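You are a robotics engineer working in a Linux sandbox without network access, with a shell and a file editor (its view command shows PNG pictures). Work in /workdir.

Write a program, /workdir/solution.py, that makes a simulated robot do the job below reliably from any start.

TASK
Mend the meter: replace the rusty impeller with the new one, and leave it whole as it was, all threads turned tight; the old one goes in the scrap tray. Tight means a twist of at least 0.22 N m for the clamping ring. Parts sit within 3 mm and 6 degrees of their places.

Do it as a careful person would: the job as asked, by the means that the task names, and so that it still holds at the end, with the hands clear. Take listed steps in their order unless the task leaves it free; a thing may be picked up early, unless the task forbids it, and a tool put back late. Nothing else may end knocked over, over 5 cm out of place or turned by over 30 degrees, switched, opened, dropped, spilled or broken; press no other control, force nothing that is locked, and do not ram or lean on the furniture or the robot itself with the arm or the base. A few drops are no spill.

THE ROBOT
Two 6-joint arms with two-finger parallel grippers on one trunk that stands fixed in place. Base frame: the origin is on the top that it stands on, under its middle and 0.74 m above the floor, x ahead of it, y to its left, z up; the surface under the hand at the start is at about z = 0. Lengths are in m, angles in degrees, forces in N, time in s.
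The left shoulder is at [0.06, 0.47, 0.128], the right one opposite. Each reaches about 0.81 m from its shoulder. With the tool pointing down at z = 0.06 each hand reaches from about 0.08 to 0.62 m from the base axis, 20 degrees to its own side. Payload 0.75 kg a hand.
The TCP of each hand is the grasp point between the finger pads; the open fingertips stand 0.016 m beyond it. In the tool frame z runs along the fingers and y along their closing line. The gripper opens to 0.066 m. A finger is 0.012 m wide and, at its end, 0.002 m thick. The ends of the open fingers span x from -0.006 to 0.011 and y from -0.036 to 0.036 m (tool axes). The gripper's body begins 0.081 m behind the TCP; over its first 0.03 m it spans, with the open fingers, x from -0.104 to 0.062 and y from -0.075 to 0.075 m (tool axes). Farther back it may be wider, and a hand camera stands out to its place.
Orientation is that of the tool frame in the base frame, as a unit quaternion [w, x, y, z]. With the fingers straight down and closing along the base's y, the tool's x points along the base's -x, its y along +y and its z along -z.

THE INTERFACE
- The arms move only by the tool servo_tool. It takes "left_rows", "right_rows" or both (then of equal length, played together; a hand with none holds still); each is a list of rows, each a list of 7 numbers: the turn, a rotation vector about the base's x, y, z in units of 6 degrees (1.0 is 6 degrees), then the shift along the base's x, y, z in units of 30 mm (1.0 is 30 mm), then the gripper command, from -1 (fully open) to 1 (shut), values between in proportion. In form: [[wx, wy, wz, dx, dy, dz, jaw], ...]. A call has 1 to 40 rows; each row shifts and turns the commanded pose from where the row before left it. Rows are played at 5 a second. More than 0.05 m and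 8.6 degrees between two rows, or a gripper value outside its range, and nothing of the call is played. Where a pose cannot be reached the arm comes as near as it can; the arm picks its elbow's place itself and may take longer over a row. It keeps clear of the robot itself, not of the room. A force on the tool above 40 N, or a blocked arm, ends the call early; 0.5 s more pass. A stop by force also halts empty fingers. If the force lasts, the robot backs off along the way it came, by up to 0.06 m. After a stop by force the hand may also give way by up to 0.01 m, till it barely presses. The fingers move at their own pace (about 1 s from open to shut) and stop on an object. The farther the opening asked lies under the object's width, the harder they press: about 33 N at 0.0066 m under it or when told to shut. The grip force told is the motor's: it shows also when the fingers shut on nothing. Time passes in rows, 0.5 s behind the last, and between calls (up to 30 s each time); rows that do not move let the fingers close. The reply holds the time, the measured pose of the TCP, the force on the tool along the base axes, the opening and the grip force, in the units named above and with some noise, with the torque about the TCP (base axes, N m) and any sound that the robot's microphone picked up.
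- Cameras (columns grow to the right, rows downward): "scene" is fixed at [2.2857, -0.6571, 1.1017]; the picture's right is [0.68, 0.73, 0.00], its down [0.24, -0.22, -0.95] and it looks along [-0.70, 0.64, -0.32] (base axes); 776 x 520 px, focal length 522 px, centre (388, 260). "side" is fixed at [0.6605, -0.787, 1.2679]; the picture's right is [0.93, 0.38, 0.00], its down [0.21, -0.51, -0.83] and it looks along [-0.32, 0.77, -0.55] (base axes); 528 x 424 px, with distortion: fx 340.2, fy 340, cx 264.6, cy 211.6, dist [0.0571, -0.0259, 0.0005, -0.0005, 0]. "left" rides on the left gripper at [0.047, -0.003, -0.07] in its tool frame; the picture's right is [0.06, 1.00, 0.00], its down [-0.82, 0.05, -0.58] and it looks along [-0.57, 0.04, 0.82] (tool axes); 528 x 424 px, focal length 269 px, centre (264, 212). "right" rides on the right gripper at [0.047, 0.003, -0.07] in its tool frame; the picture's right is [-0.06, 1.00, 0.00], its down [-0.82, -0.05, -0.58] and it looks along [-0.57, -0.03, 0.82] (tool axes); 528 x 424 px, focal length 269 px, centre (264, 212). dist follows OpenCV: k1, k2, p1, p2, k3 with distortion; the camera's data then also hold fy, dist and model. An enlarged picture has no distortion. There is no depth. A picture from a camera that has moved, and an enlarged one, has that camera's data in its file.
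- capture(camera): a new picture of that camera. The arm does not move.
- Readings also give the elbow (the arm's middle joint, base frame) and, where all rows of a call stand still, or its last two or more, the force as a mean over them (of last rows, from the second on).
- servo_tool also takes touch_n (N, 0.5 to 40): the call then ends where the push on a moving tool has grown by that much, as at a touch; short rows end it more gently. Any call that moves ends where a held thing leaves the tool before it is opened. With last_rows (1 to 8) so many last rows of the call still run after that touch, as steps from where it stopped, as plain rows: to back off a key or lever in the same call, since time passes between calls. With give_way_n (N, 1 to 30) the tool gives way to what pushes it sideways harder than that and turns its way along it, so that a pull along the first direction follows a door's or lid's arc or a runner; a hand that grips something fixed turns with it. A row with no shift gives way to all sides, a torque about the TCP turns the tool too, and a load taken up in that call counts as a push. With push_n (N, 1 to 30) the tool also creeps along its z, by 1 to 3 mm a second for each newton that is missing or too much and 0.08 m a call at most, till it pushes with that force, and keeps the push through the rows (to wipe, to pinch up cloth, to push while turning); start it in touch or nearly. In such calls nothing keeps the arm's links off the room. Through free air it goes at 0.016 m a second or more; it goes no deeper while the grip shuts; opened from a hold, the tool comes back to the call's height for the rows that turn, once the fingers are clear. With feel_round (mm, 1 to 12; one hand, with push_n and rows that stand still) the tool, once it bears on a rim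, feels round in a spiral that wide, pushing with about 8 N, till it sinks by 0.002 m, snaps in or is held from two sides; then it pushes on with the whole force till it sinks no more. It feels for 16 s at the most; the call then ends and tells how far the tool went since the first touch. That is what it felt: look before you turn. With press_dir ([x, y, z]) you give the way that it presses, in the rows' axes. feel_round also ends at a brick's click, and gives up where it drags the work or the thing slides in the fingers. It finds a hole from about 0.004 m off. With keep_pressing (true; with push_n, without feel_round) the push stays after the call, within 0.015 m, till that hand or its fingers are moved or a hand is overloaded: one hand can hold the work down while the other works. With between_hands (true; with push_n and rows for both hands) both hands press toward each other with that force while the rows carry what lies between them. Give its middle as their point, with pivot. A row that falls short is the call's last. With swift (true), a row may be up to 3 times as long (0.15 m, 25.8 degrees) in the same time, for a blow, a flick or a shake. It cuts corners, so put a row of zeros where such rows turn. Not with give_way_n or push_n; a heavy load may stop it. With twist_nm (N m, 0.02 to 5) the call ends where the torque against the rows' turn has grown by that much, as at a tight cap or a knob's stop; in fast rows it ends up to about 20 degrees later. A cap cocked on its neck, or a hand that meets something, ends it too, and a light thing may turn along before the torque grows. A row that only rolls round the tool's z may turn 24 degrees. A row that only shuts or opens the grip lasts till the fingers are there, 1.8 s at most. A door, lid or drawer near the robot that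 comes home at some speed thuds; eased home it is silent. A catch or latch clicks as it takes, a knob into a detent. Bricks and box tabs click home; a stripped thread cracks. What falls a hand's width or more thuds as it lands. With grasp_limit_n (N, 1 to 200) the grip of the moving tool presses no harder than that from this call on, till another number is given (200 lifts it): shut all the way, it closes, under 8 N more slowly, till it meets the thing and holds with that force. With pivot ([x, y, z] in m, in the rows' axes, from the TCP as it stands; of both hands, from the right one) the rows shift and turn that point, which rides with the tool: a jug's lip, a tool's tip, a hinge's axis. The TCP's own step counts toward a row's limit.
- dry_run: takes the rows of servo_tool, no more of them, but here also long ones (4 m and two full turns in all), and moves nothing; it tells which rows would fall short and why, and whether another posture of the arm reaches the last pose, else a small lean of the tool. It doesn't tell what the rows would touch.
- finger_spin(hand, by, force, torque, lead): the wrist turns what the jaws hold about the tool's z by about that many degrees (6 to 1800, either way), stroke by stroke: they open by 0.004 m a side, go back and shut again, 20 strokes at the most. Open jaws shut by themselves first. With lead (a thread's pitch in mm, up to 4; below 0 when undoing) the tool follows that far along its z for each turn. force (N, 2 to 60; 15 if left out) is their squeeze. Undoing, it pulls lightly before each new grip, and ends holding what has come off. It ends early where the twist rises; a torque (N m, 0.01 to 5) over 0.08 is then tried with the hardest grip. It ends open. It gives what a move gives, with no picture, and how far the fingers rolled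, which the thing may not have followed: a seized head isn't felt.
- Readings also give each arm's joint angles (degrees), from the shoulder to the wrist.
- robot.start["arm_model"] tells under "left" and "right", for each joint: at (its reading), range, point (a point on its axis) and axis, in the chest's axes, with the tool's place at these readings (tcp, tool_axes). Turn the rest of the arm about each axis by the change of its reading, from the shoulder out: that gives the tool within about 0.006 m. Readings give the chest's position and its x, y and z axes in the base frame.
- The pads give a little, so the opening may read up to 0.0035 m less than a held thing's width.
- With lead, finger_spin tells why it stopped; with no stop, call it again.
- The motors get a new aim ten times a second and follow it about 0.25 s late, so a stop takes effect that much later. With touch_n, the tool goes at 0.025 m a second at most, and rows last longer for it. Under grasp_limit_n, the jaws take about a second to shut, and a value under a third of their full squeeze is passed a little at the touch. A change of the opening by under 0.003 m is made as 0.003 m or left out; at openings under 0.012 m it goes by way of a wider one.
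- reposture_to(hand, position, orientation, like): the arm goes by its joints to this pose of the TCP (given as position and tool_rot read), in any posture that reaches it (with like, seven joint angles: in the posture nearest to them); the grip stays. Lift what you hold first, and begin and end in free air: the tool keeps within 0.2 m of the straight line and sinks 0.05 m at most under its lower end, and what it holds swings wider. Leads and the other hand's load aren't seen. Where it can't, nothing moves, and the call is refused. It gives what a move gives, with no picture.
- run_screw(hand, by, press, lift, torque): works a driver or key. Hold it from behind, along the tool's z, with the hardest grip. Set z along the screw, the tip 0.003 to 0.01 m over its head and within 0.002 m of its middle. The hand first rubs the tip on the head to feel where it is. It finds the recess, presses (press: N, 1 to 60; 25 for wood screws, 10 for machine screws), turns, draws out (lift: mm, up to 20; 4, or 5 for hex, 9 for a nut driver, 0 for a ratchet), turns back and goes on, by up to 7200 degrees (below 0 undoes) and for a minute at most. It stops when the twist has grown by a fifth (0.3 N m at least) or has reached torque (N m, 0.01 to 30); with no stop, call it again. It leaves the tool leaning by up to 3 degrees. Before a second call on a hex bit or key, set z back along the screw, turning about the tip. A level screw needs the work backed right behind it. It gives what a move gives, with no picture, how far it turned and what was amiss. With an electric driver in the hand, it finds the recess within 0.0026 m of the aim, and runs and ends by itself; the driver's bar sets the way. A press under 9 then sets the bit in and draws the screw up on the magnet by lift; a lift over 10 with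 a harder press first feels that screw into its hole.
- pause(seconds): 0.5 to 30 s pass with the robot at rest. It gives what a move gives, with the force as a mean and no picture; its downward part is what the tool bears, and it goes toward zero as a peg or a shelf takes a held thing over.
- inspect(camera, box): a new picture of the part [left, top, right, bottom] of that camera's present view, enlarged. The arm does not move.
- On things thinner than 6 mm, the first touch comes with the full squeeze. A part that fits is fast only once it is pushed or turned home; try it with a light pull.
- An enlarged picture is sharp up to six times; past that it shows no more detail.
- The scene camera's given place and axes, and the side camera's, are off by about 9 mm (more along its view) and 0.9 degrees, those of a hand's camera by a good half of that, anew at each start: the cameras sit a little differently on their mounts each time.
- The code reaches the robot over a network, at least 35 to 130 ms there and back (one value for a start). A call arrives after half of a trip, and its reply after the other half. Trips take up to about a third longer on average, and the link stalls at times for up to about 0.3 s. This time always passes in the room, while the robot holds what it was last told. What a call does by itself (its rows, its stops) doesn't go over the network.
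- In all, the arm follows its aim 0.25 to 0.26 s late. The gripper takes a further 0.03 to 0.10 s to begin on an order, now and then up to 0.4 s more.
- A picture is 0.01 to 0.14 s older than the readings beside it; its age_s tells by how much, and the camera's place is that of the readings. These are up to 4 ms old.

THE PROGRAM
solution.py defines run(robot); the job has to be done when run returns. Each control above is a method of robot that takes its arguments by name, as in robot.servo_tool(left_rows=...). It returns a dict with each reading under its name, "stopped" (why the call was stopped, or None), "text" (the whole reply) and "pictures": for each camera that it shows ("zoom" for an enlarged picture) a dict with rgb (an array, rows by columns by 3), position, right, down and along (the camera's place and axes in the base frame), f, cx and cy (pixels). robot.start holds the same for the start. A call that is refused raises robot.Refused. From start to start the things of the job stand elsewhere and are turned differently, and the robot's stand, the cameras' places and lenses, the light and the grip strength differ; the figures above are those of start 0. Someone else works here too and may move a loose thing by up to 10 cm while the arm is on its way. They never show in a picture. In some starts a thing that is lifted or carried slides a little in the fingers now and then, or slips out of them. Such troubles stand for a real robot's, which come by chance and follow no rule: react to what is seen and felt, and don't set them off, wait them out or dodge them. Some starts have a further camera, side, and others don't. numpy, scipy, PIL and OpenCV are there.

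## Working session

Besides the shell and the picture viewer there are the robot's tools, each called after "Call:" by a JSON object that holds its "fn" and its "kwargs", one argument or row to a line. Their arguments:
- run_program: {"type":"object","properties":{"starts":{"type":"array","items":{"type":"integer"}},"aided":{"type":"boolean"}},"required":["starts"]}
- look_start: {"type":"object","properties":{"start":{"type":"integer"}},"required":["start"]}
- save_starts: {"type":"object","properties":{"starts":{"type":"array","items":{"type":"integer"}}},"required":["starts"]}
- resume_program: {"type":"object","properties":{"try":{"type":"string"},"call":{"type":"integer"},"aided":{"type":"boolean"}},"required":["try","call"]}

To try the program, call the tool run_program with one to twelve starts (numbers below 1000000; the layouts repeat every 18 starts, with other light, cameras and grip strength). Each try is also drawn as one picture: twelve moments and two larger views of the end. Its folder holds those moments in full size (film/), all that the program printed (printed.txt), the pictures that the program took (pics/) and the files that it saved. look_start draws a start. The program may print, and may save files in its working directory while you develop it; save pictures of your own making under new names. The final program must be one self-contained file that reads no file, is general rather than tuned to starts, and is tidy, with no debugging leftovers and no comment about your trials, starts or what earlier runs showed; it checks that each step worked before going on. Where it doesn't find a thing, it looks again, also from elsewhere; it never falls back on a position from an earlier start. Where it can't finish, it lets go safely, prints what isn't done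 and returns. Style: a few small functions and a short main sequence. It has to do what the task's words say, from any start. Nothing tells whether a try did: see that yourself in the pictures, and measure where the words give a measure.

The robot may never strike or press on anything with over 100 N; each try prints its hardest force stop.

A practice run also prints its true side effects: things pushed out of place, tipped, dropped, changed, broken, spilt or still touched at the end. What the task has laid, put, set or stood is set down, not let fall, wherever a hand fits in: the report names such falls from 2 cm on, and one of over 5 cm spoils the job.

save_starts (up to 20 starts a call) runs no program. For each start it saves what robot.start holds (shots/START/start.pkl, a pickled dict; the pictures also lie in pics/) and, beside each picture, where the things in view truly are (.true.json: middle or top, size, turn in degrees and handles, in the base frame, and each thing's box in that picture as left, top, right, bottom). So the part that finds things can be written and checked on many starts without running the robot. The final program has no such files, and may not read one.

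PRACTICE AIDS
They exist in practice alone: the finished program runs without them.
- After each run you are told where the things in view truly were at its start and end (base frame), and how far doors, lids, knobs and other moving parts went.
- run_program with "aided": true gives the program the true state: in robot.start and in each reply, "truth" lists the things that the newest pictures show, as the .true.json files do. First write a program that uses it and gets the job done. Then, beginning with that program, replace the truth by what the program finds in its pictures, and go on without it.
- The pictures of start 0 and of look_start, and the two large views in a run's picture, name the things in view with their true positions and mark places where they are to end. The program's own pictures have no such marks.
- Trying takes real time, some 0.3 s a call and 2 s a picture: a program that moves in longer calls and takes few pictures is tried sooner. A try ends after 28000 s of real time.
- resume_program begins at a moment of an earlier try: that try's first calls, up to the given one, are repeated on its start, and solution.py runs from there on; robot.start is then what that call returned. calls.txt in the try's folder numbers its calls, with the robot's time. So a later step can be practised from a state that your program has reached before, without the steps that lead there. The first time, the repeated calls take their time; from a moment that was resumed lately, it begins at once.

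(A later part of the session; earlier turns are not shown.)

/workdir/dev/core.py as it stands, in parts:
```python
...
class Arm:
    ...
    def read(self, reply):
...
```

```bash
cd /workdir && cat src/60_handling.py src/70_main.py; cat dev/build.py dev/wrapper.py dev/harness.py
```

```text
# -------------------------------------------------------- picking and placing

TRAVEL_HEIGHT = 0.15
HEADROOM = 0.028
TRAY_FLOOR = 4 * MM
LIGHT_PUSH = 3


def take_hold(shop, arm, part, grip, height=TRAVEL_HEIGHT):
    """Close the hand on a part, looking on the way down; `grip` is the hand's pose on it."""
    arm.set_opening(part.opening)
    heights = [0.035, 0] if shop.in_meter(part) else [0.06, 0.03, 0]
    shop.travel(arm, (part.pose @ grip).raised(heights[0]), height)
    for height in heights[1:]:
        view = arm.look()
        if not shop.in_meter(part):
            sight(view, part)
        elif part.colour == "white" and not part.vaned and part.dial is None:
            part.dial = read_dial(view, part.pose)
        arm.descend((part.pose @ grip).raised(height))
    if norm(arm.pose.p - part.pose.p) > 5 * MM:
        raise Mishap(f"the fingers do not get down round the {part.name}")
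    arm.set_opening(0)
    if not arm.holds(part):
        raise Mishap(f"the fingers missed the {part.name}")
    hold = arm.pose.inverse() @ part.pose
    arm.part, arm.hold, part.misses = part, Pose(hold.p * [1, 0, 1], hold.R), []


def sight(view, part):
    """Correct the pose of a part that stands free."""
    before, pose = part.pose, fit_part(view, part, part.pose, (14, 14, 0))
    if pose is None:
        part.misses.append(before.p)
        raise Mishap(f"the {part.name} is not where it was")
    part.pose = pose
    if abs(wrap(pose.yaw - before.yaw)) > 20 * DEG:
        raise Mishap(f"the {part.name} has been turned")


def check_hold(arm):
    """Look where the hand is and how the part now sits in it; return the view."""
    view, part = arm.look(), arm.part
    if not arm.holds(part):
        raise Mishap(f"the {part.name} slipped out")
    tool = view.pose @ arm.mount.inverse()
    square = pointing_down(arm.hold.p * [1, 0, 1], arm.hold.p[2], 0)
    pose = fit_part(view, part, tool @ square, (14, 1.5, 16), (0, 16))
    if pose:
        spin = (square.inverse() @ arm.hold).yaw if part.dial is None else 0
        arm.hold = tool.inverse() @ pose @ upright((0, 0), yaw=spin)
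    return view


def shows_under(arm, view, goal, mask):
    """Whether the mask covers the place where the held part is to stand, as far as it shows."""
    part, held = arm.part, arm.load.inverse()
    radius = max(part.drums[0, 0], 0.02) + 0.01
    points = np.vstack([circle(share * radius, goal.p[2] - part.grip) for share in (0.3, 0.65, 1)]) + goal.p * [1, 1, 0]
    seen = part.shows(held.place(points), held.place(view.pose.p)) & (view.sample(view.clear, points[None])[0] > 0)
    return seen.sum() < 10 or view.sample(mask.astype(np.float32), points[None])[0][seen].mean() > 0.7


def lower(shop, arm, goal):
    """Carry the held part to a pose and bear on it lightly there."""
    part = arm.part
    carry = part.entry + HEADROOM
    into_meter = apart(goal.p, shop.bench.pose.p) < 0.01
    into_tray = in_box(goal.p, shop.tray, TRAY_SIZE)
    shop.travel(arm, (goal @ arm.hold.inverse()).raised(carry - goal.p[2]), carry)
    view = check_hold(arm)
    if into_tray and not shows_under(arm, view, goal, coloured(view, "red")):
        shop.tray = None
        raise Mishap("the scrap tray is not where it was")
    if not into_meter and not into_tray and not shows_under(arm, view, goal, view.wood):
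        shop.blocked.append(goal.p)
        raise Mishap(f"the place for the {part.name} is taken")
    if into_meter:
        arm.descend((goal @ arm.hold.inverse()).raised(part.entry + 6 * MM - goal.p[2]))
    else:
        arm.glide((goal @ arm.hold.inverse()).raised(0.035), 0.1)
    check_hold(arm)
    arm.descend(goal @ arm.hold.inverse(), 8 * MM if into_meter else 15 * MM)
    arm.push(LIGHT_PUSH)
    if into_meter:
        settle(arm, goal)
    if not arm.holds(part) or arm.load.p[2] - goal.p[2] > 8 * MM:
        raise Mishap(f"the {part.name} does not go down")
    part.pose = arm.load


def settle(arm, goal):
    """Where the held part has landed on a rim, look and slide it off into its seat."""
    def seated():
        return max(arm.load.p[2] - goal.p[2], apart(arm.load.p, goal.p)) < 2.5 * MM

    for aside in [0, *circle(1.3 * MM, 0, 4)]:
        if arm.part.name == "ring" or not seated():
            check_hold(arm)
        if seated():
            return
        aim = Pose(goal.p + aside, goal.R) @ arm.hold.inverse()
        arm.glide(aim.raised(arm.load.p[2] - goal.p[2]), 0.01)
        if arm.load.p[2] - goal.p[2] > 6 * MM:
            arm.descend(aim, 8 * MM)
        arm.push(LIGHT_PUSH)
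    raise Mishap(f"the {arm.part.name} does not go into its seat")


def let_go(arm, height=0.035):
    arm.set_opening(arm.part.opening)
    arm.part = None
    arm.rise(arm.pose.p[2] + height)


def confirm(shop, arm, part, goal):
    """See that a part which has been let go stands upright, and in the meter just at its seat."""
    pose = fit_part(arm.look(), part, upright(part.pose.p, goal.p[2], part.pose.yaw), (8, 8, 0), (8, 8))
    if pose is None or pose.tilt > 6 * DEG:
        raise Mishap(f"the {part.name} does not stand upright")
    part.pose = upright(pose.p, goal.p[2], pose.yaw)
    if shop.in_meter(part) and apart(pose.p, goal.p) > 3 * MM:
        raise Mishap(f"the {part.name} is not in its seat")


# ----------------------------------------------------- the ring and the hood

THREAD_TURNS = 3
THREAD_DEPTH = 3 * MM
AIMED_TWIST = 0.42
LEAST_TWIST = 0.3


def regrip(shop, arm, ring, wrist):
    """Grip the ring anew, with the wrist rolled to a given angle."""
    if arm.part:
        let_go(arm)
    yaw = arm.chain.bearing(ring.pose.p) + wrist - ring.pose.yaw
    take_hold(shop, arm, ring, pointing_down((0, 0), 0, yaw), max(arm.pose.p[2], 0.11))


def count_turns(shop, ring, angle):
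    """Note that the ring has been turned on its thread; above zero is anticlockwise."""
    ring.turns -= angle / (2 * np.pi)
    ring.pose = shop.seat(ring).raised(THREAD_DEPTH * np.clip(1 - ring.turns / THREAD_TURNS, 0, 1))


def comes_away(arm):
    """Whether what the hand holds follows a light pull."""
    start = arm.pose
    arm.glide(start.raised(0.016), 0.03)
    return arm.pose.p[2] - start.p[2] > 8 * MM


def unscrew(shop, arm, ring):
    """Turn the ring till it comes away."""
    shop.travel(arm, pointing_down(ring.pose.p, 0.13, arm.chain.bearing(ring.pose.p) - WRIST_RANGE), TRAVEL_HEIGHT)
    for _ in range(8):
        regrip(shop, arm, ring, -WRIST_RANGE)
        start = arm.wrist(arm.pose)
        arm.roll(2 * WRIST_RANGE, twist_nm=1.0 if ring.turns > THREAD_TURNS - 0.2 else 0.25)
        count_turns(shop, ring, arm.wrist(arm.pose) - start)
        if ring.turns < 0.1 and comes_away(arm):
            ring.turns = 0
            return
    raise Trouble("the ring does not come off")


def turn_on(arm, loose):
    """One clockwise stroke, in small steps wherever the twist rises; whether the ring came tight."""
    for _ in range(6):
        arm.roll(-WRIST_RANGE - arm.wrist(arm.pose), 5 * DEG, twist_nm=0.15)
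        if not arm.stopped:
            loose.append(arm.twist)
            break
        twists = [0]
        while len(twists) < 19 and max(twists) < AIMED_TWIST and arm.wrist(arm.pose) > -WRIST_RANGE - 15 * DEG:
            arm.roll(-1.5 * DEG)
            twists.append(arm.twist - np.median(loose))
        if max(twists) >= LEAST_TWIST:
            return True
        if arm.wrist(arm.pose) < -WRIST_RANGE + 10 * DEG:
            break
    return False


def screw_on(shop, arm, ring):
    """Run the held ring down its thread till it is tight."""
    loose = [0.15]
    for stroke in range(7):
        start = arm.wrist(arm.pose)
        tight = turn_on(arm, loose)
        count_turns(shop, ring, arm.wrist(arm.pose) - start)
        if not arm.holds(ring):
            raise Mishap("the ring slipped out")
        if tight and ring.turns > THREAD_TURNS - 0.75:
            return
        let_go(arm)
        if tight:
            raise Mishap("the ring jams on its thread")
        if stroke == 0:
            confirm(shop, arm, ring, ring.pose)
        regrip(shop, arm, ring, WRIST_RANGE)
    let_go(arm)
    raise Mishap("the ring does not catch its thread")


def snap_on(arm):
    """Press the held hood down ever harder till it snaps home, and ease off."""
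    for force in range(15, 34, 6):
        if not any("snap" in sound for sound in arm.sounds):
            arm.push(force, 8)
    arm.push(1, 8)
    if not any("snap" in sound for sound in arm.sounds):
        raise Mishap("the hood does not snap home")


# -------------------------------------------------------------------- the job

def pick(shop, arm, part, goal):
    shop.make_way(arm)
    if part.name == "ring" and shop.in_meter(part):
        unscrew(shop, arm, part)
    else:
        take_hold(shop, arm, part, shop.grip_for(arm, part.pose, goal))
    arm.rise(part.entry + HEADROOM)
    if arm.pose.p[2] < part.entry + 5 * MM:
        raise Mishap(f"the {part.name} sticks")


def put(shop, arm, part, goal):
    """Set the held part down at a goal, and make it fast if that is its seat."""
    into_meter = apart(goal.p, shop.bench.pose.p) < 0.01
    arm.sounds.clear()
    if part.name == "ring":
        wrist = WRIST_RANGE if into_meter else 0
        hand = pointing_down(goal.p, 0, arm.chain.bearing(goal.p) + wrist)
        lower(shop, arm, upright(goal.p, goal.p[2] + THREAD_DEPTH * into_meter, (hand @ arm.hold).yaw))
    else:
        lower(shop, arm, goal)
    if into_meter and part.name == "ring":
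        screw_on(shop, arm, part)
    if into_meter and part.name == "hood":
        snap_on(arm)
    let_go(arm, 0.045)
    confirm(shop, arm, part, goal)


def lies_in_meter(shop, arm, part):
    """Look whether a part that is not in the hand is in the meter, and note just where."""
    seat = shop.seat(part)
    if arm is not shop.arm_for(seat) or apart(arm.pose.p, seat.p) > 0.08:
        return False
    shop.travel(arm, (seat @ shop.grip_for(arm, seat)).raised(0.05), TRAVEL_HEIGHT)
    pose = fit_part(arm.look(), part, seat.raised(3 * MM), (7, 7, 7), (16, 16))
    if pose:
        part.pose = upright(pose.p, pose.p[2], pose.yaw)
    return pose is not None


def recover(shop, part):
    """After a mishap, get clear with the part still in hand, or find it again."""
    arm = shop.working
    if arm.part and (part.turns or not arm.holds(part)):
        arm.part = None
    if arm.part is None:
        arm.set_opening(max(part.opening, arm.opening))
    arm.rise(TRAVEL_HEIGHT)
    if shop.tray is None:
        views = shop.sweep(arm, shop.roomy(arm.pose.p), 0.2)
        shop.tray = next(filter(None, map(find_tray, shop.outlooks(views))), None)
        if shop.tray is None:
            raise Trouble("the scrap tray is nowhere to be seen")
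    if arm.part is None and not lies_in_meter(shop, arm, part):
        shop.choose_sighting(part, shop.sweep(arm, shop.roomy(arm.pose.p), 0.2))
        part.turns = 0


def move(shop, part, goal):
    """Take a part to its goal, or else to where the other arm can reach it; whether it got there."""
    high = [upright(pose.p, part.entry + HEADROOM) for pose in (part.pose, goal)]
    arm = next((arm for arm in shop.arms if arm.part), None) or shop.arm_for(*high) or shop.arm_for(high[0])
    if arm is None:
        raise Trouble(f"the {part.name} is out of reach")
    direct = arm.chain.overreach(high[1].p) < 0
    goal = goal if direct else shop.free_spot(part, shop.arms)
    if arm.part is None:
        pick(shop, arm, part, goal)
    put(shop, arm, part, goal)
    return direct


def bring(shop, part, choose_goal):
    """Move a part to its goal, trying again after each mishap."""
    upset = False
    for _ in range(8):
        try:
            if upset:
                recover(shop, part)
            upset = False
            if move(shop, part, choose_goal()):
                return
        except Mishap as mishap:
            print("Trying again:", mishap)
            upset = True
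    raise Trouble(f"the {part.name} could not be moved")


def lay_aside(shop, part):
    bring(shop, part, lambda: shop.free_spot(part, [shop.arm_for(shop.seat(part))]))


def scrap(shop, part):
    bring(shop, part, lambda: upright(shop.tray.p, TRAY_FLOOR + part.grip, part.pose.yaw))


def refit(shop, part):
    bring(shop, part, lambda: upright(shop.bench.pose.p, part.seat, part.pose.yaw) if part.vaned else shop.seat(part))


def withdraw(shop):
    """Set down whatever is still held, and take the hands clear."""
    for _ in range(4):
        try:
            for arm in filter(lambda arm: arm.part, shop.arms):
                if arm.holds(arm.part) and not arm.part.turns:
                    lower(shop, arm, shop.free_spot(arm.part, [arm]))
                let_go(arm)
            return shop.make_way()
        except Trouble as trouble:
            print("The hands are not yet clear:", trouble)


def plan(shop):
    *cover, rusty, new = shop.parts
    steps = [(lay_aside, part) for part in cover] + [(scrap, rusty)]
    return steps + [(refit, part) for part in [new] + cover[::-1]]


def run(robot):
    shop = Shop(robot)
    steps = plan(shop)
    try:
        survey(shop)
        while steps:
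            action, part = steps[0]
            action(shop, part)
            steps.pop(0)
        print("The meter is mended.")
    except Trouble as trouble:
        print(f"Stopped: {trouble}. Not done:", ", ".join(f"{action.__name__} {part.name}" for action, part in steps))
    withdraw(shop)
import glob,sys
src=''.join(open(f).read() for f in sorted(glob.glob('/workdir/src/*.py')))
open('/workdir/dev/core.py','w').write(src.rstrip()+'\n')
if 'sol' in sys.argv: open('/workdir/solution.py','w').write(src.rstrip()+'\n')
import sys; sys.path.insert(0,'/workdir/dev')
from harness import *
run=runner()
"""dev wrapper: logs calls, fits and truth; checkpoints"""
import sys; sys.path.insert(0,'/workdir/dev')
import core, pickle, time, os, traceback, shutil, copy
from core import *
np.set_printoptions(precision=4, suppress=True, linewidth=220)
U=np.repeat([1000,57.3],3)
NAMES={'meter hood':'hood','meter register':'register','clamping ring':'ring','sealing plate':'plate','new impeller':'new impeller','rusty impeller':'rusty impeller','scrap tray':'tray'}
HEIGHT={'hood':.054,'register':.026,'ring':.016,'plate':.028,'new impeller':.05,'rusty impeller':.05}
G=type('G',(),dict(n=0,t=0,depth=0,truth={},seen={},shop=None,f=None,views=[],fits=[],glides=[],scores=[]))
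def say(*a): print(f'{G.n:4d} {G.t:6.1f}',' '*G.depth,*a,file=G.f,flush=True)
def r1(x,k=1): return np.round(np.asarray(x)*k,1)
class Robot:
    def __init__(s,robot): s.robot=robot; s.start=robot.start; s.Refused=robot.Refused
    def __getattr__(s,n):
        def call(**kw):
            r=getattr(s.robot,n)(**kw); G.n+=1; G.t=r.get('time_s',G.t); G.reply=r
            if r.get('stopped') or r.get('heard'): say('!!',r.get('stopped'),'| heard',r.get('heard'))
            if n=='capture':
                G.truth={NAMES[t['name']]:t for t in r.get('truth') or [] if t['name'] in NAMES}
                for k,t in G.truth.items():
                    o=G.seen.get(k)
                    if k in('tray','new impeller') and o and norm(np.subtract(o['centre'],t['centre']))>.004 and t['foot_top_z'][0]<.003 and o['foot_top_z'][0]<.003: say('** MOVED',k,o['centre'],t['centre'],o['yaw'],t['yaw'])
                    if t['tilt']>12 and (not o or abs(o['tilt']-t['tilt'])>5): say('** TILTED',k,t['centre'],t['tilt'])
                    G.seen[k]=t
            return r
        return call
def brief(x):
    if isinstance(x,Part): return x.name
    if isinstance(x,Arm): return x.name
    if isinstance(x,Pose): return f'({r1(x.p,1000)} y{x.yaw/DEG:.0f} t{x.tilt/DEG:.1f})'
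    if isinstance(x,float): return f'{x:.4g}'
    return ''
def trace(owner,name,after=None):
    f=getattr(owner,name)
    def g(*a,**k):
        if not after: say(name,*[b for b in map(brief,a) if b])
        G.depth+=1
        try: r=f(*a,**k)
        except Trouble as e:
            if not getattr(e,'told',0): e.told=1; say('XX',type(e).__name__,e)
            raise
        finally: G.depth-=1
        if after: after(r,*a,**k)
        return r
    g.__name__=name; setattr(owner,name,g)
def state(a): return f'p{r1(a.pose.p,1000)} wr{a.wrist(a.pose)/DEG:.0f} F{a.force} T{a.twist} w{a.opening*1000:.1f}'
def a_glide(r,a,t,*x,**k):
    say('  glide',a.name[0],'miss',r1(t.step_to(a.pose)*U),state(a))
    G.glides.append(dict(n=G.n,arm=a.name,q=a.joints,want=G.path[-1],q0=G.path[0],lag=a.lag,lag0=G.lag0,rows=len(G.path)-1,F=a.force,lead=a.chain.inverse(a.command,a.joints)-a.joints))
def a_path(r,a,*x): G.path=r; G.lag0=a.lag
def a_state(n): return lambda r,a,*x,**k: say(' ',n,a.name[0],*[brief(float(v)) for v in x],*k,state(a))
def a_fit(r,view,part,guess,*x,**k):
    t=G.truth.get(part.name); e=''
    if t and r: e=f"err {r1(r.place([0,0,HEIGHT[part.name]/2-part.grip])-t['centre'],1000)} tilt {r.tilt/DEG:.1f}/{t['tilt']} yaw {r.yaw/DEG:.0f}/{t['yaw']}"
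    elif t: e=f"TRUE {t['centre']} tilt {t['tilt']}"
    say('FIT' if r else 'NOFIT',part.name,'pic',view.n,np.round(G.scores,2),'step',r1(guess.step_to(r)*U) if r else brief(guess),e)
    G.scores=[]
    G.fits.append(dict(n=view.n,part=part.name,guess=tuple(guess),args=x,result=r and tuple(r),truth=t))
def a_picture(v,a): v.n=G.n; v.before=v.pose; G.views.append(dict(n=G.n,arm=a.name,f=v.f,centre=v.centre,view=v,truth=G.truth,opening=a.opening,part=a.part and a.part.name))
def a_look(v,a): say('  look',v.n,r1(v.before.step_to(v.pose)*U),'' if a.views and a.views[-1].n==v.n else 'UNLOCATED')
def a_survey(r,shop):
    T=G.seen; say('survey',brief(shop.bench.pose),T.get('hood',{}).get('centre'),'tray',brief(shop.tray),T.get('tray',{}).get('centre'),'new',brief(shop.parts[-1].pose),T.get('new impeller',{}).get('centre'))
def checkpoint(shop,k):
    arms=shop.arms; robots=[a.robot for a in arms]
    for a in arms:
        a.robot=None
        for v in a.views: v.rgb=v.light=v.tint=v.wood=v.clear=None
    pickle.dump((G.n,k,shop),open(f'ck{k}.pkl','wb'))
    for a,r in zip(arms,robots): a.robot=r
    say('CKPT',k,G.n)
def install():
    for n in 'lay_aside scrap refit pick put recover take_hold lower let_go unscrew screw_on snap_on withdraw calibrate measure_meter confirm'.split()+EXTRA:
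        if hasattr(core,n): trace(core,n)
    for n in 'sweep make_way choose_sighting'.split():
        if hasattr(Shop,n): trace(Shop,n)
    trace(Arm,'glide',a_glide); trace(Arm,'path',a_path); trace(core,'best_fit',lambda r,*a:G.scores.append(r[0])); trace(Arm,'picture',a_picture); trace(Arm,'look',a_look); trace(core,'fit_part',a_fit); trace(core,'survey',a_survey)
    for n in('push','roll','set_opening'): trace(Arm,n,a_state(n))
    core.print=lambda *a:(print(*a),say('PRINT',*a))
EXTRA=['settle','lies_in_meter']
def dump():
    arms={a.name:a for a in G.shop.arms} if G.shop else {}
    for d in G.views:
        v=d.pop('view'); d['pose']=tuple(v.pose); a=arms[d['arm']]; d['mount']=tuple(a.mount); d['wood']=a.wood
    pickle.dump(dict(views=G.views,fits=G.fits,glides=G.glides,meter=G.shop and G.shop.bench.pose and tuple(G.shop.bench.pose)),open('views.pkl','wb'))
def runner(resume=None,stop=99,then=None):
    def run(robot):
        G.f=open('log.txt','w'); shutil.copy('/workdir/dev/core.py','core_used.txt'); install(); robot=Robot(robot); k0=0
        realShop,realplan,realsurvey=core.Shop,core.plan,core.survey
        if resume:
            G.n,k0,shop=pickle.load(open('/workdir/runs/'+resume+'.pkl','rb'))
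            for a in shop.arms: a.robot=robot; a.lag=getattr(a,'lag',np.zeros(6))
            for p,q in zip(shop.parts,make_parts()): p.edges,p.drums,p.face,p.period=q.edges,q.drums,q.face,q.period; p.turns=getattr(p,'turns',q.turns*(k0<3))
            core.survey=lambda shop:None
        else: shop=Shop(robot)
        G.shop=shop; core.Shop=lambda robot:shop
        def plan(shop):
            core.Shop=realShop
            def wrap_(k,action):
                def g(shop,part): checkpoint(shop,k); action(shop,part)
                g.__name__=action.__name__; return g
            steps=[(wrap_(k,a),p) for k,(a,p) in enumerate(realplan(shop))][k0:stop]
            return steps+([(then,shop.parts[0])] if then else [])
        core.plan=plan; t0=time.process_time()
        try: core.run(robot)
        except Exception: say(traceback.format_exc()); raise
        finally: say('END cpu %.0f rss %d'%(time.process_time()-t0,__import__('resource').getrusage(0).ru_maxrss>>10)); dump()
    return run
```

```bash
cd /workdir && python3 dev/build.py sol && python3 -c "import ast;ast.parse(open('solution.py').read())" && wc -l solution.py && (python3 -m pyflakes solution.py 2>/dev/null || true) && awk 'length>120{print FILENAME": "FNR": "length}' solution.py
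```

```text
1374 solution.py
solution.py: 616: 121
solution.py: 818: 124
solution.py: 859: 122
solution.py: 881: 122
solution.py: 929: 123
```

Call:
{"fn": "run_program", "kwargs": {
  "starts": [300,301,302,303,304,305,306,307,308,309,310,311]
}}

```text
start 300: the program ran to its end; ended at 716 s after 464 calls; force stops 0; side effects: none; picture: runs/042_start300/film.png
truly, at the start (base frame, m): new impeller middle [0.126, -0.04, 0.025], turned 89.0 degrees; meter register middle [0.18, -0.244, 0.087], turned -45.0 degrees; meter hood middle [0.18, -0.244, 0.077], turned -45.0 degrees; scrap top [0.438, -0.184, 0.004], turned -45.0 degrees; scrap tray middle [0.438, -0.184, 0.015], turned -45.0 degrees
truly, at the end (base frame, m): new impeller middle [0.181, -0.243, 0.053], turned 86.0 degrees; meter register middle [0.181, -0.244, 0.087], turned -46.0 degrees; meter hood middle [0.18, -0.244, 0.077], turned -45.0 degrees; rusty impeller middle [0.441, -0.183, 0.029], turned -45.0 degrees; scrap top [0.438, -0.184, 0.004], turned -45.0 degrees; scrap tray middle [0.438, -0.184, 0.015], turned -45.0 degrees
Trying again: the ring is not where it was
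The meter is mended.

start 301: the program ran to its end; ended at 683 s after 441 calls; force stops 0; side effects: none; picture: runs/042_start301/film.png
truly, at the start (base frame, m): new impeller middle [0.31, 0.193, 0.025], turned -112.0 degrees; meter register middle [0.18, 0.244, 0.087], turned -135.0 degrees; meter hood middle [0.18, 0.244, 0.077], turned -135.0 degrees; scrap top [0.24, -0.014, 0.004], turned -135.0 degrees
truly, at the end (base frame, m): new impeller middle [0.18, 0.244, 0.053], turned -113.0 degrees; meter register middle [0.181, 0.243, 0.087], turned -133.0 degrees; meter hood middle [0.18, 0.244, 0.077], turned -136.0 degrees; rusty impeller middle [0.24, -0.014, 0.029], turned -135.0 degrees; scrap top [0.24, -0.014, 0.004], turned -135.0 degrees
The meter is mended.

start 302: the program ran to its end; ended at 692 s after 442 calls; force stops 0; side effects: none; picture: runs/042_start302/film.png
truly, at the start (base frame, m): new impeller middle [0.136, -0.109, 0.025], turned -7.0 degrees; meter register middle [0.11, -0.244, 0.087], turned -45.0 degrees; meter hood middle [0.11, -0.244, 0.077], turned -45.0 degrees; scrap top [0.368, -0.184, 0.004], turned -45.0 degrees; scrap tray middle [0.368, -0.184, 0.015], turned -45.0 degrees
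truly, at the end (base frame, m): new impeller middle [0.111, -0.245, 0.053], turned -6.0 degrees; meter register middle [0.11, -0.243, 0.087], turned -44.0 degrees; meter hood middle [0.11, -0.244, 0.077], turned -45.0 degrees; rusty impeller middle [0.368, -0.182, 0.029], turned -45.0 degrees; scrap top [0.368, -0.184, 0.004], turned -45.0 degrees; scrap tray middle [0.368, -0.184, 0.015], turned -45.0 degrees
The meter is mended.

start 303: the program ran to its end; ended at 771 s after 488 calls; force stops 0; side effects: none; picture: runs/042_start303/film.png
truly, at the start (base frame, m): new impeller middle [0.095, 0.03, 0.025], turned -147.0 degrees; meter register middle [0.245, 0.0, 0.087], turned 90.0 degrees; meter hood middle [0.245, 0.0, 0.077], turned 90.0 degrees; scrap top [0.02, 0.14, 0.004], turned 90.0 degrees; scrap tray middle [0.02, 0.14, 0.015], turned 90.0 degrees
truly, at the end (base frame, m): meter register middle [0.245, 0.0, 0.087], turned 91.0 degrees; clamping ring middle [0.245, 0.0, 0.066], turned 80.0 degrees; meter hood middle [0.245, 0.0, 0.077], turned 91.0 degrees; rusty impeller middle [0.012, 0.141, 0.029], turned 90.0 degrees; scrap top [0.02, 0.14, 0.004], turned 90.0 degrees
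Trying again: the new impeller is not where it was
The meter is mended.

start 304: the program ran to its end; ended at 739 s after 473 calls; force stops 0; side effects: none; picture: runs/042_start304/film.png
truly, at the start (base frame, m): meter register middle [0.245, 0.0, 0.087], turned 90.0 degrees; meter hood middle [0.245, 0.0, 0.077], turned 90.0 degrees; scrap top [0.02, 0.14, 0.004], turned 90.0 degrees; scrap tray middle [0.02, 0.14, 0.015], turned 90.0 degrees
truly, at the end (base frame, m): meter register middle [0.245, -0.001, 0.087], turned 87.0 degrees; meter hood middle [0.245, 0.0, 0.077], turned 90.0 degrees; rusty impeller middle [0.011, 0.142, 0.029], turned 90.0 degrees; scrap top [0.02, 0.14, 0.004], turned 90.0 degrees
Trying again: the new impeller is not where it was
The meter is mended.

start 305: the program ran to its end; ended at 741 s after 459 calls; force stops 0; side effects: none; picture: runs/042_start305/film.png
truly, at the start (base frame, m): meter hood middle [0.11, 0.244, 0.077], turned -135.0 degrees; scrap top [0.17, -0.014, 0.004], turned -135.0 degrees
truly, at the end (base frame, m): meter register middle [0.109, 0.244, 0.087], turned -135.0 degrees; meter hood middle [0.11, 0.244, 0.077], turned -133.0 degrees; scrap top [0.17, -0.014, 0.004], turned -135.0 degrees
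Trying again: stopped in row 1 (left hand): the held thing left the tool
The meter is mended.

start 306: the program ran to its end; ended at 706 s after 454 calls; force stops 0; side effects: none; picture: runs/042_start306/film.png
truly, at the start (base frame, m): new impeller middle [0.141, -0.167, 0.025], turned 99.0 degrees; meter register middle [0.245, 0.0, 0.087], turned 90.0 degrees; meter hood middle [0.245, 0.0, 0.077], turned 90.0 degrees; scrap top [0.02, 0.14, 0.004], turned 90.0 degrees; scrap tray middle [0.02, 0.14, 0.015], turned 90.0 degrees
truly, at the end (base frame, m): new impeller middle [0.245, 0.0, 0.053], turned 99.0 degrees; meter register middle [0.245, 0.001, 0.087], turned 93.0 degrees; meter hood middle [0.245, 0.0, 0.077], turned 93.0 degrees; rusty impeller middle [0.014, 0.14, 0.029], turned 90.0 degrees; scrap top [0.02, 0.14, 0.004], turned 90.0 degrees
The meter is mended.

start 307: the program ran to its end; ended at 714 s after 450 calls; force stops 0; side effects: none; picture: runs/042_start307/film.png
truly, at the start (base frame, m): new impeller middle [0.129, -0.061, 0.025], turned -60.0 degrees; meter register middle [0.245, 0.0, 0.087], turned 90.0 degrees; meter hood middle [0.245, 0.0, 0.077], turned 90.0 degrees; scrap top [0.02, 0.14, 0.004], turned 90.0 degrees; scrap tray middle [0.02, 0.14, 0.015], turned 90.0 degrees
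truly, at the end (base frame, m): new impeller middle [0.246, -0.001, 0.053], turned -60.0 degrees; meter register middle [0.245, 0.0, 0.087], turned 92.0 degrees; meter hood middle [0.245, 0.0, 0.077], turned 91.0 degrees; rusty impeller middle [0.013, 0.141, 0.029], turned 89.0 degrees; scrap top [0.02, 0.14, 0.004], turned 90.0 degrees
The meter is mended.

start 308: the program ran to its end; ended at 715 s after 454 calls; force stops 0; side effects: none; picture: runs/042_start308/film.png
truly, at the start (base frame, m): new impeller middle [0.15, -0.16, 0.025], turned 50.0 degrees; meter register middle [0.244, 0.032, 0.087], turned 135.0 degrees; meter hood middle [0.244, 0.032, 0.077], turned 135.0 degrees; scrap top [0.151, -0.028, 0.004], turned 135.0 degrees; scrap tray middle [0.151, -0.028, 0.015], turned 135.0 degrees; water meter leaflet middle [-0.114, -0.154, 0.133], turned 141.0 degrees
truly, at the end (base frame, m): meter register middle [0.244, 0.032, 0.087], turned 136.0 degrees; meter hood middle [0.244, 0.032, 0.077], turned 134.0 degrees; rusty impeller middle [0.15, -0.027, 0.029], turned 135.0 degrees; scrap top [0.151, -0.028, 0.004], turned 135.0 degrees
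The meter is mended.

start 309: the program ran to its end; ended at 715 s after 449 calls; force stops 0; side effects: none; picture: runs/042_start309/film.png
truly, at the start (base frame, m): new impeller middle [0.149, -0.082, 0.025], turned 137.0 degrees; meter register middle [0.245, 0.0, 0.087], turned 90.0 degrees; meter hood middle [0.245, 0.0, 0.077], turned 90.0 degrees; scrap top [0.02, 0.14, 0.004], turned 90.0 degrees; scrap tray middle [0.02, 0.14, 0.015], turned 90.0 degrees
truly, at the end (base frame, m): new impeller middle [0.244, 0.0, 0.053], turned 135.0 degrees; meter register middle [0.245, 0.0, 0.087], turned 91.0 degrees; meter hood middle [0.245, 0.0, 0.077], turned 90.0 degrees; rusty impeller middle [0.012, 0.145, 0.029], turned 90.0 degrees; scrap top [0.02, 0.14, 0.004], turned 90.0 degrees
The meter is mended.

start 310: the program ran to its end; ended at 714 s after 456 calls; force stops 0; side effects: none; picture: runs/042_start310/film.png
truly, at the start (base frame, m): new impeller middle [0.123, -0.055, 0.025], turned 176.0 degrees; meter hood middle [0.245, 0.0, 0.077], turned 90.0 degrees; scrap top [0.02, 0.14, 0.004], turned 90.0 degrees; scrap tray middle [0.02, 0.14, 0.015], turned 90.0 degrees
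truly, at the end (base frame, m): new impeller middle [0.244, 0.001, 0.053], turned 177.0 degrees; meter register middle [0.245, -0.001, 0.087], turned 87.0 degrees; meter hood middle [0.245, 0.0, 0.077], turned 89.0 degrees; rusty impeller middle [0.01, 0.142, 0.029], turned 90.0 degrees; scrap top [0.02, 0.14, 0.004], turned 90.0 degrees
The meter is mended.

start 311: the program ran to its end; ended at 742 s after 484 calls; force stops 0; side effects: none; picture: runs/042_start311/film.png
truly, at the start (base frame, m): new impeller middle [0.067, -0.067, 0.025], turned 90.0 degrees; meter register middle [0.173, -0.103, 0.087], turned 45.0 degrees; meter hood middle [0.173, -0.103, 0.077], turned 45.0 degrees; scrap top [0.113, 0.156, 0.004], turned 45.0 degrees
truly, at the end (base frame, m): new impeller middle [0.174, -0.102, 0.053], turned 91.0 degrees; meter register middle [0.174, -0.102, 0.087], turned 48.0 degrees; meter hood middle [0.173, -0.103, 0.077], turned 45.0 degrees; rusty impeller middle [0.115, 0.156, 0.029], turned 48.0 degrees; scrap top [0.113, 0.156, 0.004], turned 45.0 degrees
The meter is mended.
```

View /workdir/runs/042_start305/film.png

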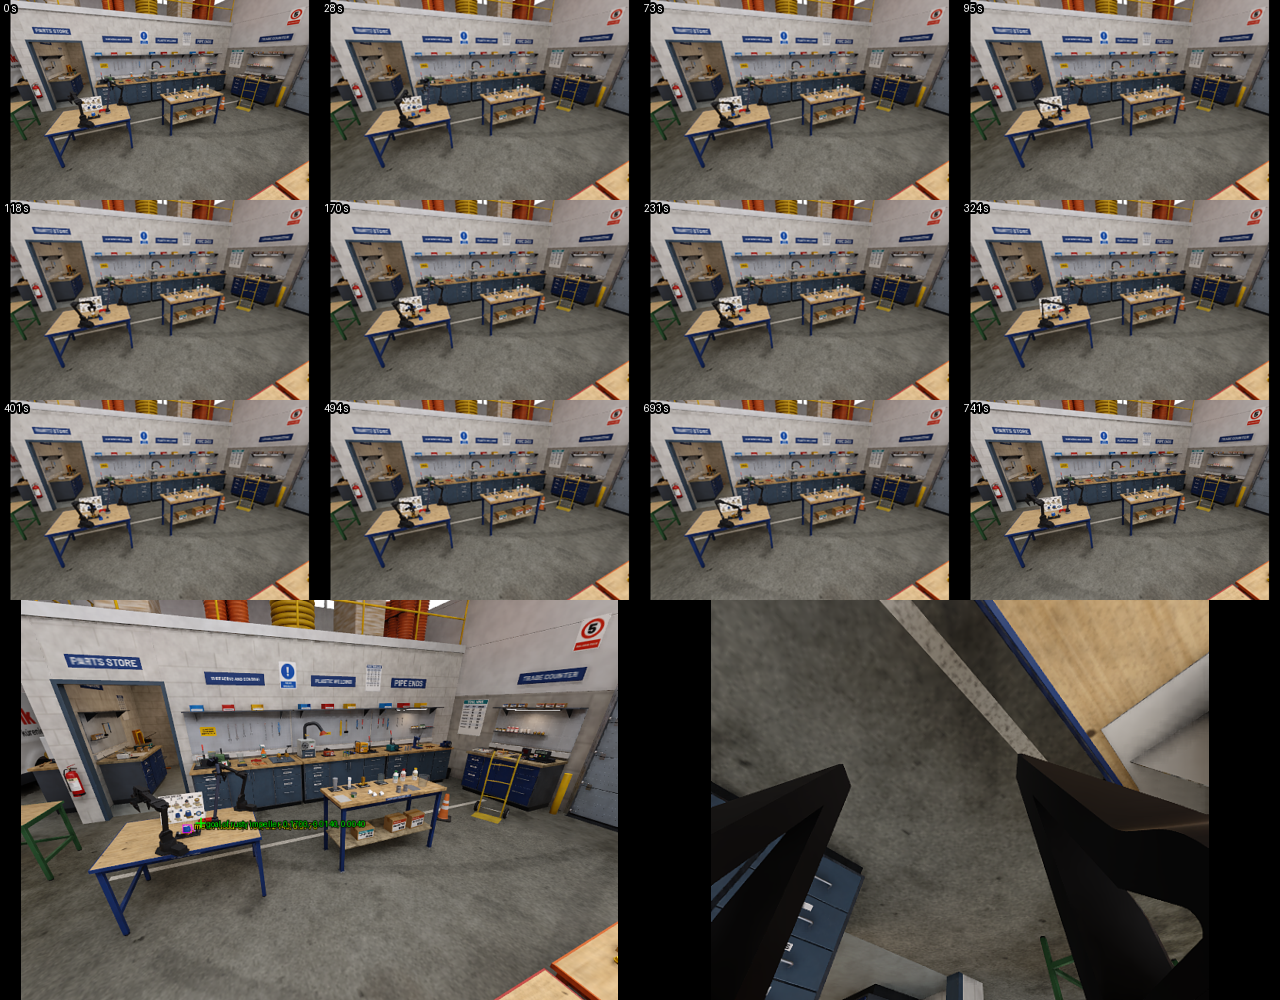

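```bash
cd /workdir && cp solution.py dev/sol_042.py && ls runs/042_start305 && grep -n -i "left the tool\|thud\|crack\|snap\|click" runs/042_start305/calls.txt | head; head -c 1500 runs/042_start305/calls.txt; ls runs/042_start305/film
```

```text
calls.txt
film
film.png
pics
printed.txt
solution.py
1 2.0 s servo_tool
2 4.5 s servo_tool
3 8.0 s servo_tool
4 8.8 s servo_tool
5 9.0 s capture
6 11.2 s servo_tool
7 11.4 s capture
8 13.6 s servo_tool
9 13.8 s capture
10 16.1 s servo_tool
11 16.2 s capture
12 18.4 s servo_tool
13 18.6 s capture
14 20.9 s servo_tool
15 21.0 s capture
16 24.5 s servo_tool
17 25.4 s servo_tool
18 25.6 s capture
19 27.8 s servo_tool
20 28.0 s capture
21 30.2 s servo_tool
22 30.4 s capture
23 32.6 s servo_tool
24 32.8 s capture
25 35.2 s servo_tool
26 35.4 s capture
27 37.7 s servo_tool
28 37.8 s capture
29 49.8 s servo_tool
30 52.1 s servo_tool
31 53.0 s servo_tool
32 54.4 s servo_tool
33 56.1 s servo_tool
34 56.2 s capture
35 62.5 s servo_tool
36 63.4 s servo_tool
37 63.6 s capture
38 67.8 s servo_tool
39 69.2 s servo_tool
40 69.3 s capture
41 71.0 s servo_tool
42 72.0 s servo_tool
43 73.1 s servo_tool
44 74.1 s servo_tool
45 75.9 s servo_tool
46 77.1 s servo_tool
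47 78.4 s servo_tool
48 80.5 s servo_tool
49 81.3 s servo_tool
50 81.5 s capture
51 84.6 s servo_tool
52 84.8 s capture
53 87.6 s servo_tool
54 88.7 s servo_tool
55 89.7 s servo_tool
56 91.0 s servo_tool
57 92.6 s servo_tool
58 93.9 s servo_tool
59 95.1 s servo_tool
60 96.0 s servo_tool
61 96.1 s capture
62 99.1 s servo_tool
63 100.1 s servo_tool
64 102.2 s servo_tool
65 103.0 s servo_tool
66 103.2 s capture
67 104.6 s servo_tool
68 105.6 s servo_tool
69 106.7 s servo_tool
70 107.7 s servo_tool
71 109.2 s servo_tool
72 110.4 s servo_tool
73 112.3 s servo_tool
74 114.1 s servo_tool
75 1100_0s.png
01_28s.png
02_73s.png
03_95s.png
04_118s.png
05_170s.png
06_231s.png
07_324s.png
08_401s.png
09_494s.png
10_693s.png
11_741s.png
```

```bash
cd /workdir && cat dev/mont.py; ls runs/042_start305/pics | head -8; ls runs/042_start305/pics | wc -l; ls runs/042_start305/pics/*.png | tail -3
```

```text
import sys,glob,cv2,numpy as np,os
def montage(ims,out,cols=4,scale=1.0,labels=None):
    r=[]
    H=max(i.shape[0] for i in ims);W=max(i.shape[1] for i in ims)
    for k,im in enumerate(ims):
        c=np.zeros((H,W,3),np.uint8); c[:im.shape[0],:im.shape[1]]=im
        c=cv2.resize(c,None,fx=scale,fy=scale,interpolation=cv2.INTER_AREA if scale<=1 else cv2.INTER_CUBIC)
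        if labels: cv2.putText(c,str(labels[k]),(5,c.shape[0]-8),0,0.5,(0,255,255),1)
        r.append(c)
    while len(r)%cols: r.append(r[0]*0)
    cv2.imwrite(out,np.vstack([np.hstack(r[i:i+cols]) for i in range(0,len(r),cols)]))
if __name__=='__main__':
    out,cols,scale=sys.argv[1],int(sys.argv[2]),float(sys.argv[3]); fs=sys.argv[4:]
    montage([cv2.imread(f) for f in fs],out,cols,scale,[os.path.basename(f)[:-4] for f in fs])
000_left.json
000_left.png
000_right.json
000_right.png
000_scene.json
000_scene.png
000_side.json
000_side.png
148
runs/042_start305/pics/484_left.png
runs/042_start305/pics/491_left.png
runs/042_start305/pics/504_left.png
```

```bash
cd /workdir && python3 dev/mont.py my/t.png 8 0.38 $(ls runs/042_start305/pics/*.png | tail -56)
```

```text
(no output)
```

View /workdir/my/t.png

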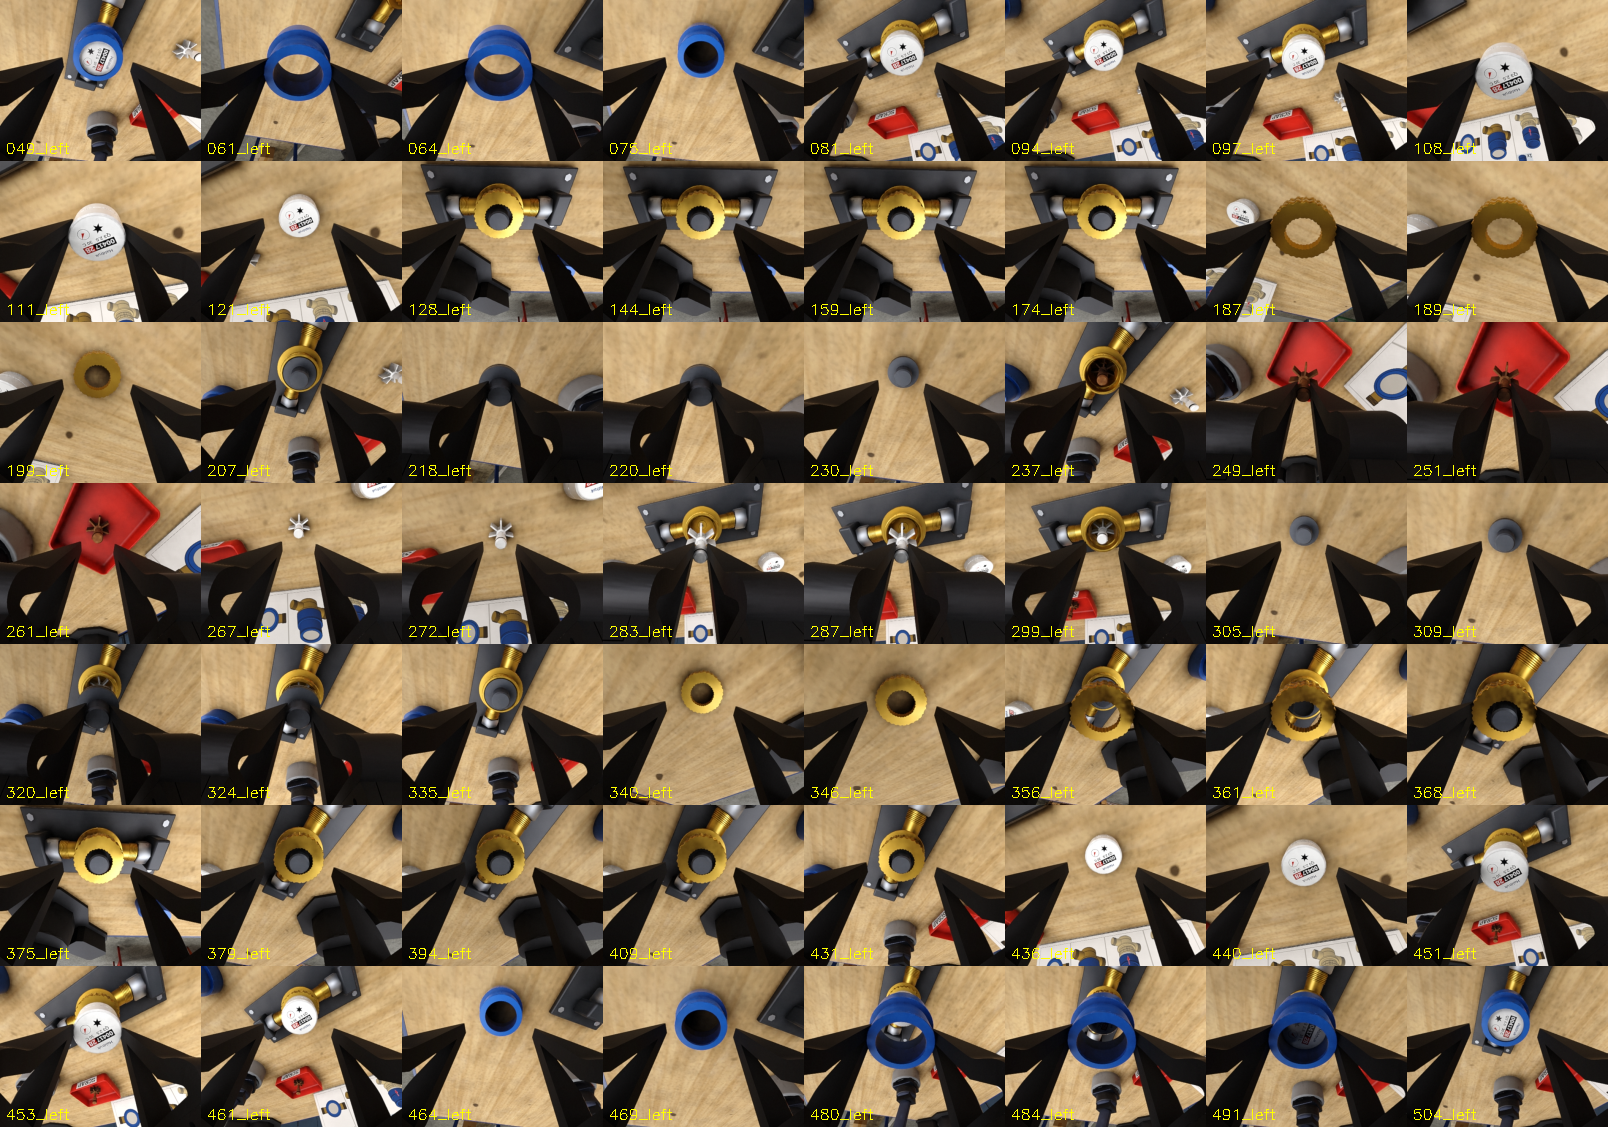

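```bash
cd /workdir && grep -l "left the tool\|slipped out" runs/*/log.txt; for f in $(grep -l "left the tool\|slipped out" runs/*/log.txt); do echo == $f; grep -n -B4 -A1 "left the tool | \|XX Mishap.*slipped out" $f | cut -c1-210 | head -24; done | head -150
```

```text
runs/025_start7/log.txt
runs/033_start107/log.txt
runs/035_start115/log.txt
runs/035_start116/log.txt
runs/039_start133/log.txt
== runs/025_start7/log.txt
== runs/033_start107/log.txt
== runs/035_start115/log.txt
== runs/035_start116/log.txt
== runs/039_start133/log.txt
```

```bash
cd /workdir; for f in runs/025_start7 runs/033_start107 runs/035_start115 runs/035_start116 runs/039_start133; do echo == $f; grep -n -B5 -m2 "!!.*left the tool" $f/log.txt | cut -c1-190; done
```

```text
== runs/025_start7
109- 382  581.6  RAW (0, 0, 0.3) {} p[246.9  -3.6  87.5] wr-1 F[0.7 1.7 0.5] T0.04 w56.2 tilt 0.9  []
110- 383  582.8  RAW (0, 0, -12) {} p[246.8  -3.7  87.4] wr-1 F[ 1.6  1.6 13.2] T0.09 w56.2 tilt 0.3  []
111- 384  583.7  RAW (0, 0, 0) {} p[246.8  -3.7  87.4] wr-1 F[ 1.   1.7 14.1] T0.02 w56.2 tilt 0.3  []
112- 385  584.5  RAW (0, 0, 0.3) {} p[246.8  -3.7  87.4] wr-1 F[ 1.3  1.3 13.4] T0.05 w56.2 tilt 0.3  []
113- 386  585.3  RAW (0, 0, 2) {} p[246.8  -3.7  87.4] wr-1 F[ 0.4  2.3 11.1] T0.01 w56.2 tilt 0.3  []
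114: 387  587.2   !! stopped in row 3 (right hand): the held thing left the tool; the commanded pose is now the measured one | heard None
== runs/033_start107
81-  68   99.1       glide l miss [-0.5  0.7 -0.1 -0.1  0.1  0.1] p[110.6 246.5 105.8] wr3 F[-0.7 -0.2  4.1] T-0.03 w66.0
82-  69  100.2       glide l miss [ 0.6  0.2 -0.2 -0.1  0.1  0.2] p[111.7 246.1 100.2] wr3 F[-1.6 -0.6  2.9] T0.05 w66.0
83-  70  101.2       glide l miss [ 0.6 -0.1  0.   0.4  0.2  0.1] p[111.7 245.8  95. ] wr2 F[ 1.6 -0.6  3.5] T-0.02 w66.0
84-  71  102.9       set_opening l 0 p[111.7 245.8  94.6] wr2 F[ 0.7 -1.7  6.8] T0.09 w46.5
85-  72  104.1      glide l miss [-0.4  0.2  0.5 -0.3  0.  -0.3] p[111.3 245.9 115.1] wr2 F[ 1.3  0.8 -5.6] T-0.06 w46.5
86:  73  105.8     !! stopped in row 1 (left hand): the held thing left the tool; the commanded pose is now the measured one | heard None
== runs/035_start115
449- 334  470.0       glide r miss [ 0.4 -0.5  0.2 -0.1  0.1 -0.1] p[ 362.6 -185.6   27. ] wr21 F[0.2 1.7 3. ] T-0.1 w66.0
450- 335  471.0       glide r miss [ 0.5 -0.6  0.2  0.2 -0.3 -0. ] p[ 362.8 -185.7   23.2] wr21 F[0.7 0.2 4. ] T-0.07 w66.0
451- 336  472.1       glide r miss [-0.4  0.1  0.1  0.2 -0.3  0.1] p[ 361.9 -185.1   19.1] wr21 F[0.5 0.9 2.7] T-0.02 w66.0
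452- 337  473.7       set_opening r 0 p[ 361.5 -185.3   18.1] wr22 F[-0.4 -2.6  2.3] T0.06 w56.6
453- 338  474.9      glide r miss [ 1.4  1.6 -1.5  0.1  0.2 -0. ] p[ 362.9 -183.7   36.6] wr21 F[ 0.7  1.1 -6.7] T0.05 w56.6
454: 339  477.0     !! stopped in row 4 (right hand): the held thing left the tool; the commanded pose is now the measured one | heard None
== runs/035_start116
168- 135  209.4        glide r miss [-0.7 -0.8 -0.1  0.   0.1  0.2] p[ 181.9 -246.8   89.3] wr-150 F[0.9 0.7 4.5] T-0.09 w66.0
169- 136  210.4        glide r miss [ 1.   0.2 -0.  -0.1 -0.1  0.3] p[ 183.6 -245.8   84.4] wr-149 F[0.9 1.1 4.7] T0.07 w66.0
170- 137  211.3        glide r miss [ 0.9  0.8  0.8  0.  -0.1 -0.1] p[ 183.5 -245.2   80.3] wr-150 F[ 0.8 -0.3  4.2] T0.1 w66.0
171- 138  213.0        set_opening r 0 p[ 181.9 -244.6   79.4] wr-150 F[1.  2.4 3.2] T-0.04 w57.4
172- 139  221.2       roll r 5.236 p[ 182.7 -245.8   79.4] wr149 F[0.9 0.  6.5] T-0.1 w57.3
173: 140  223.3      !! stopped in row 3 (right hand): the held thing left the tool; the commanded pose is now the measured one | heard None
== runs/039_start133
172- 139  220.9        glide r miss [-0.  -0.5 -1.8 -0.2  0.1  0. ] p[247.   -3.8  82.5] wr-150 F[-1.3 -3.7  1.6] T-0.1 w66.1
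173- 140  221.9        glide r miss [-0.2 -1.1  0.1 -0.6  0.3  0. ] p[246.9  -4.4  79.6] wr-150 F[-3.3 -6.   1.4] T-0.03 w66.1
174- 141  223.3        set_opening r 0 p[247.4  -4.2  79.4] wr-150 F[-0.2 -1.5  4.1] T-0.08 w56.6
175- 142  231.6       roll r 5.236 twist_nm p[246.8  -3.   80.1] wr150 F[0.5 1.8 5.7] T-0.16 w56.6
176- 143  232.8       glide r miss [ 1.1  1.9  0.3  0.2 -0.2  0.4] p[247.9  -1.   96.4] wr150 F[ 0.   1.2 -5.8] T-0.05 w56.6
177: 144  234.4     !! stopped in row 2 (right hand): the held thing left the tool; the commanded pose is now the measured one | heard None
```

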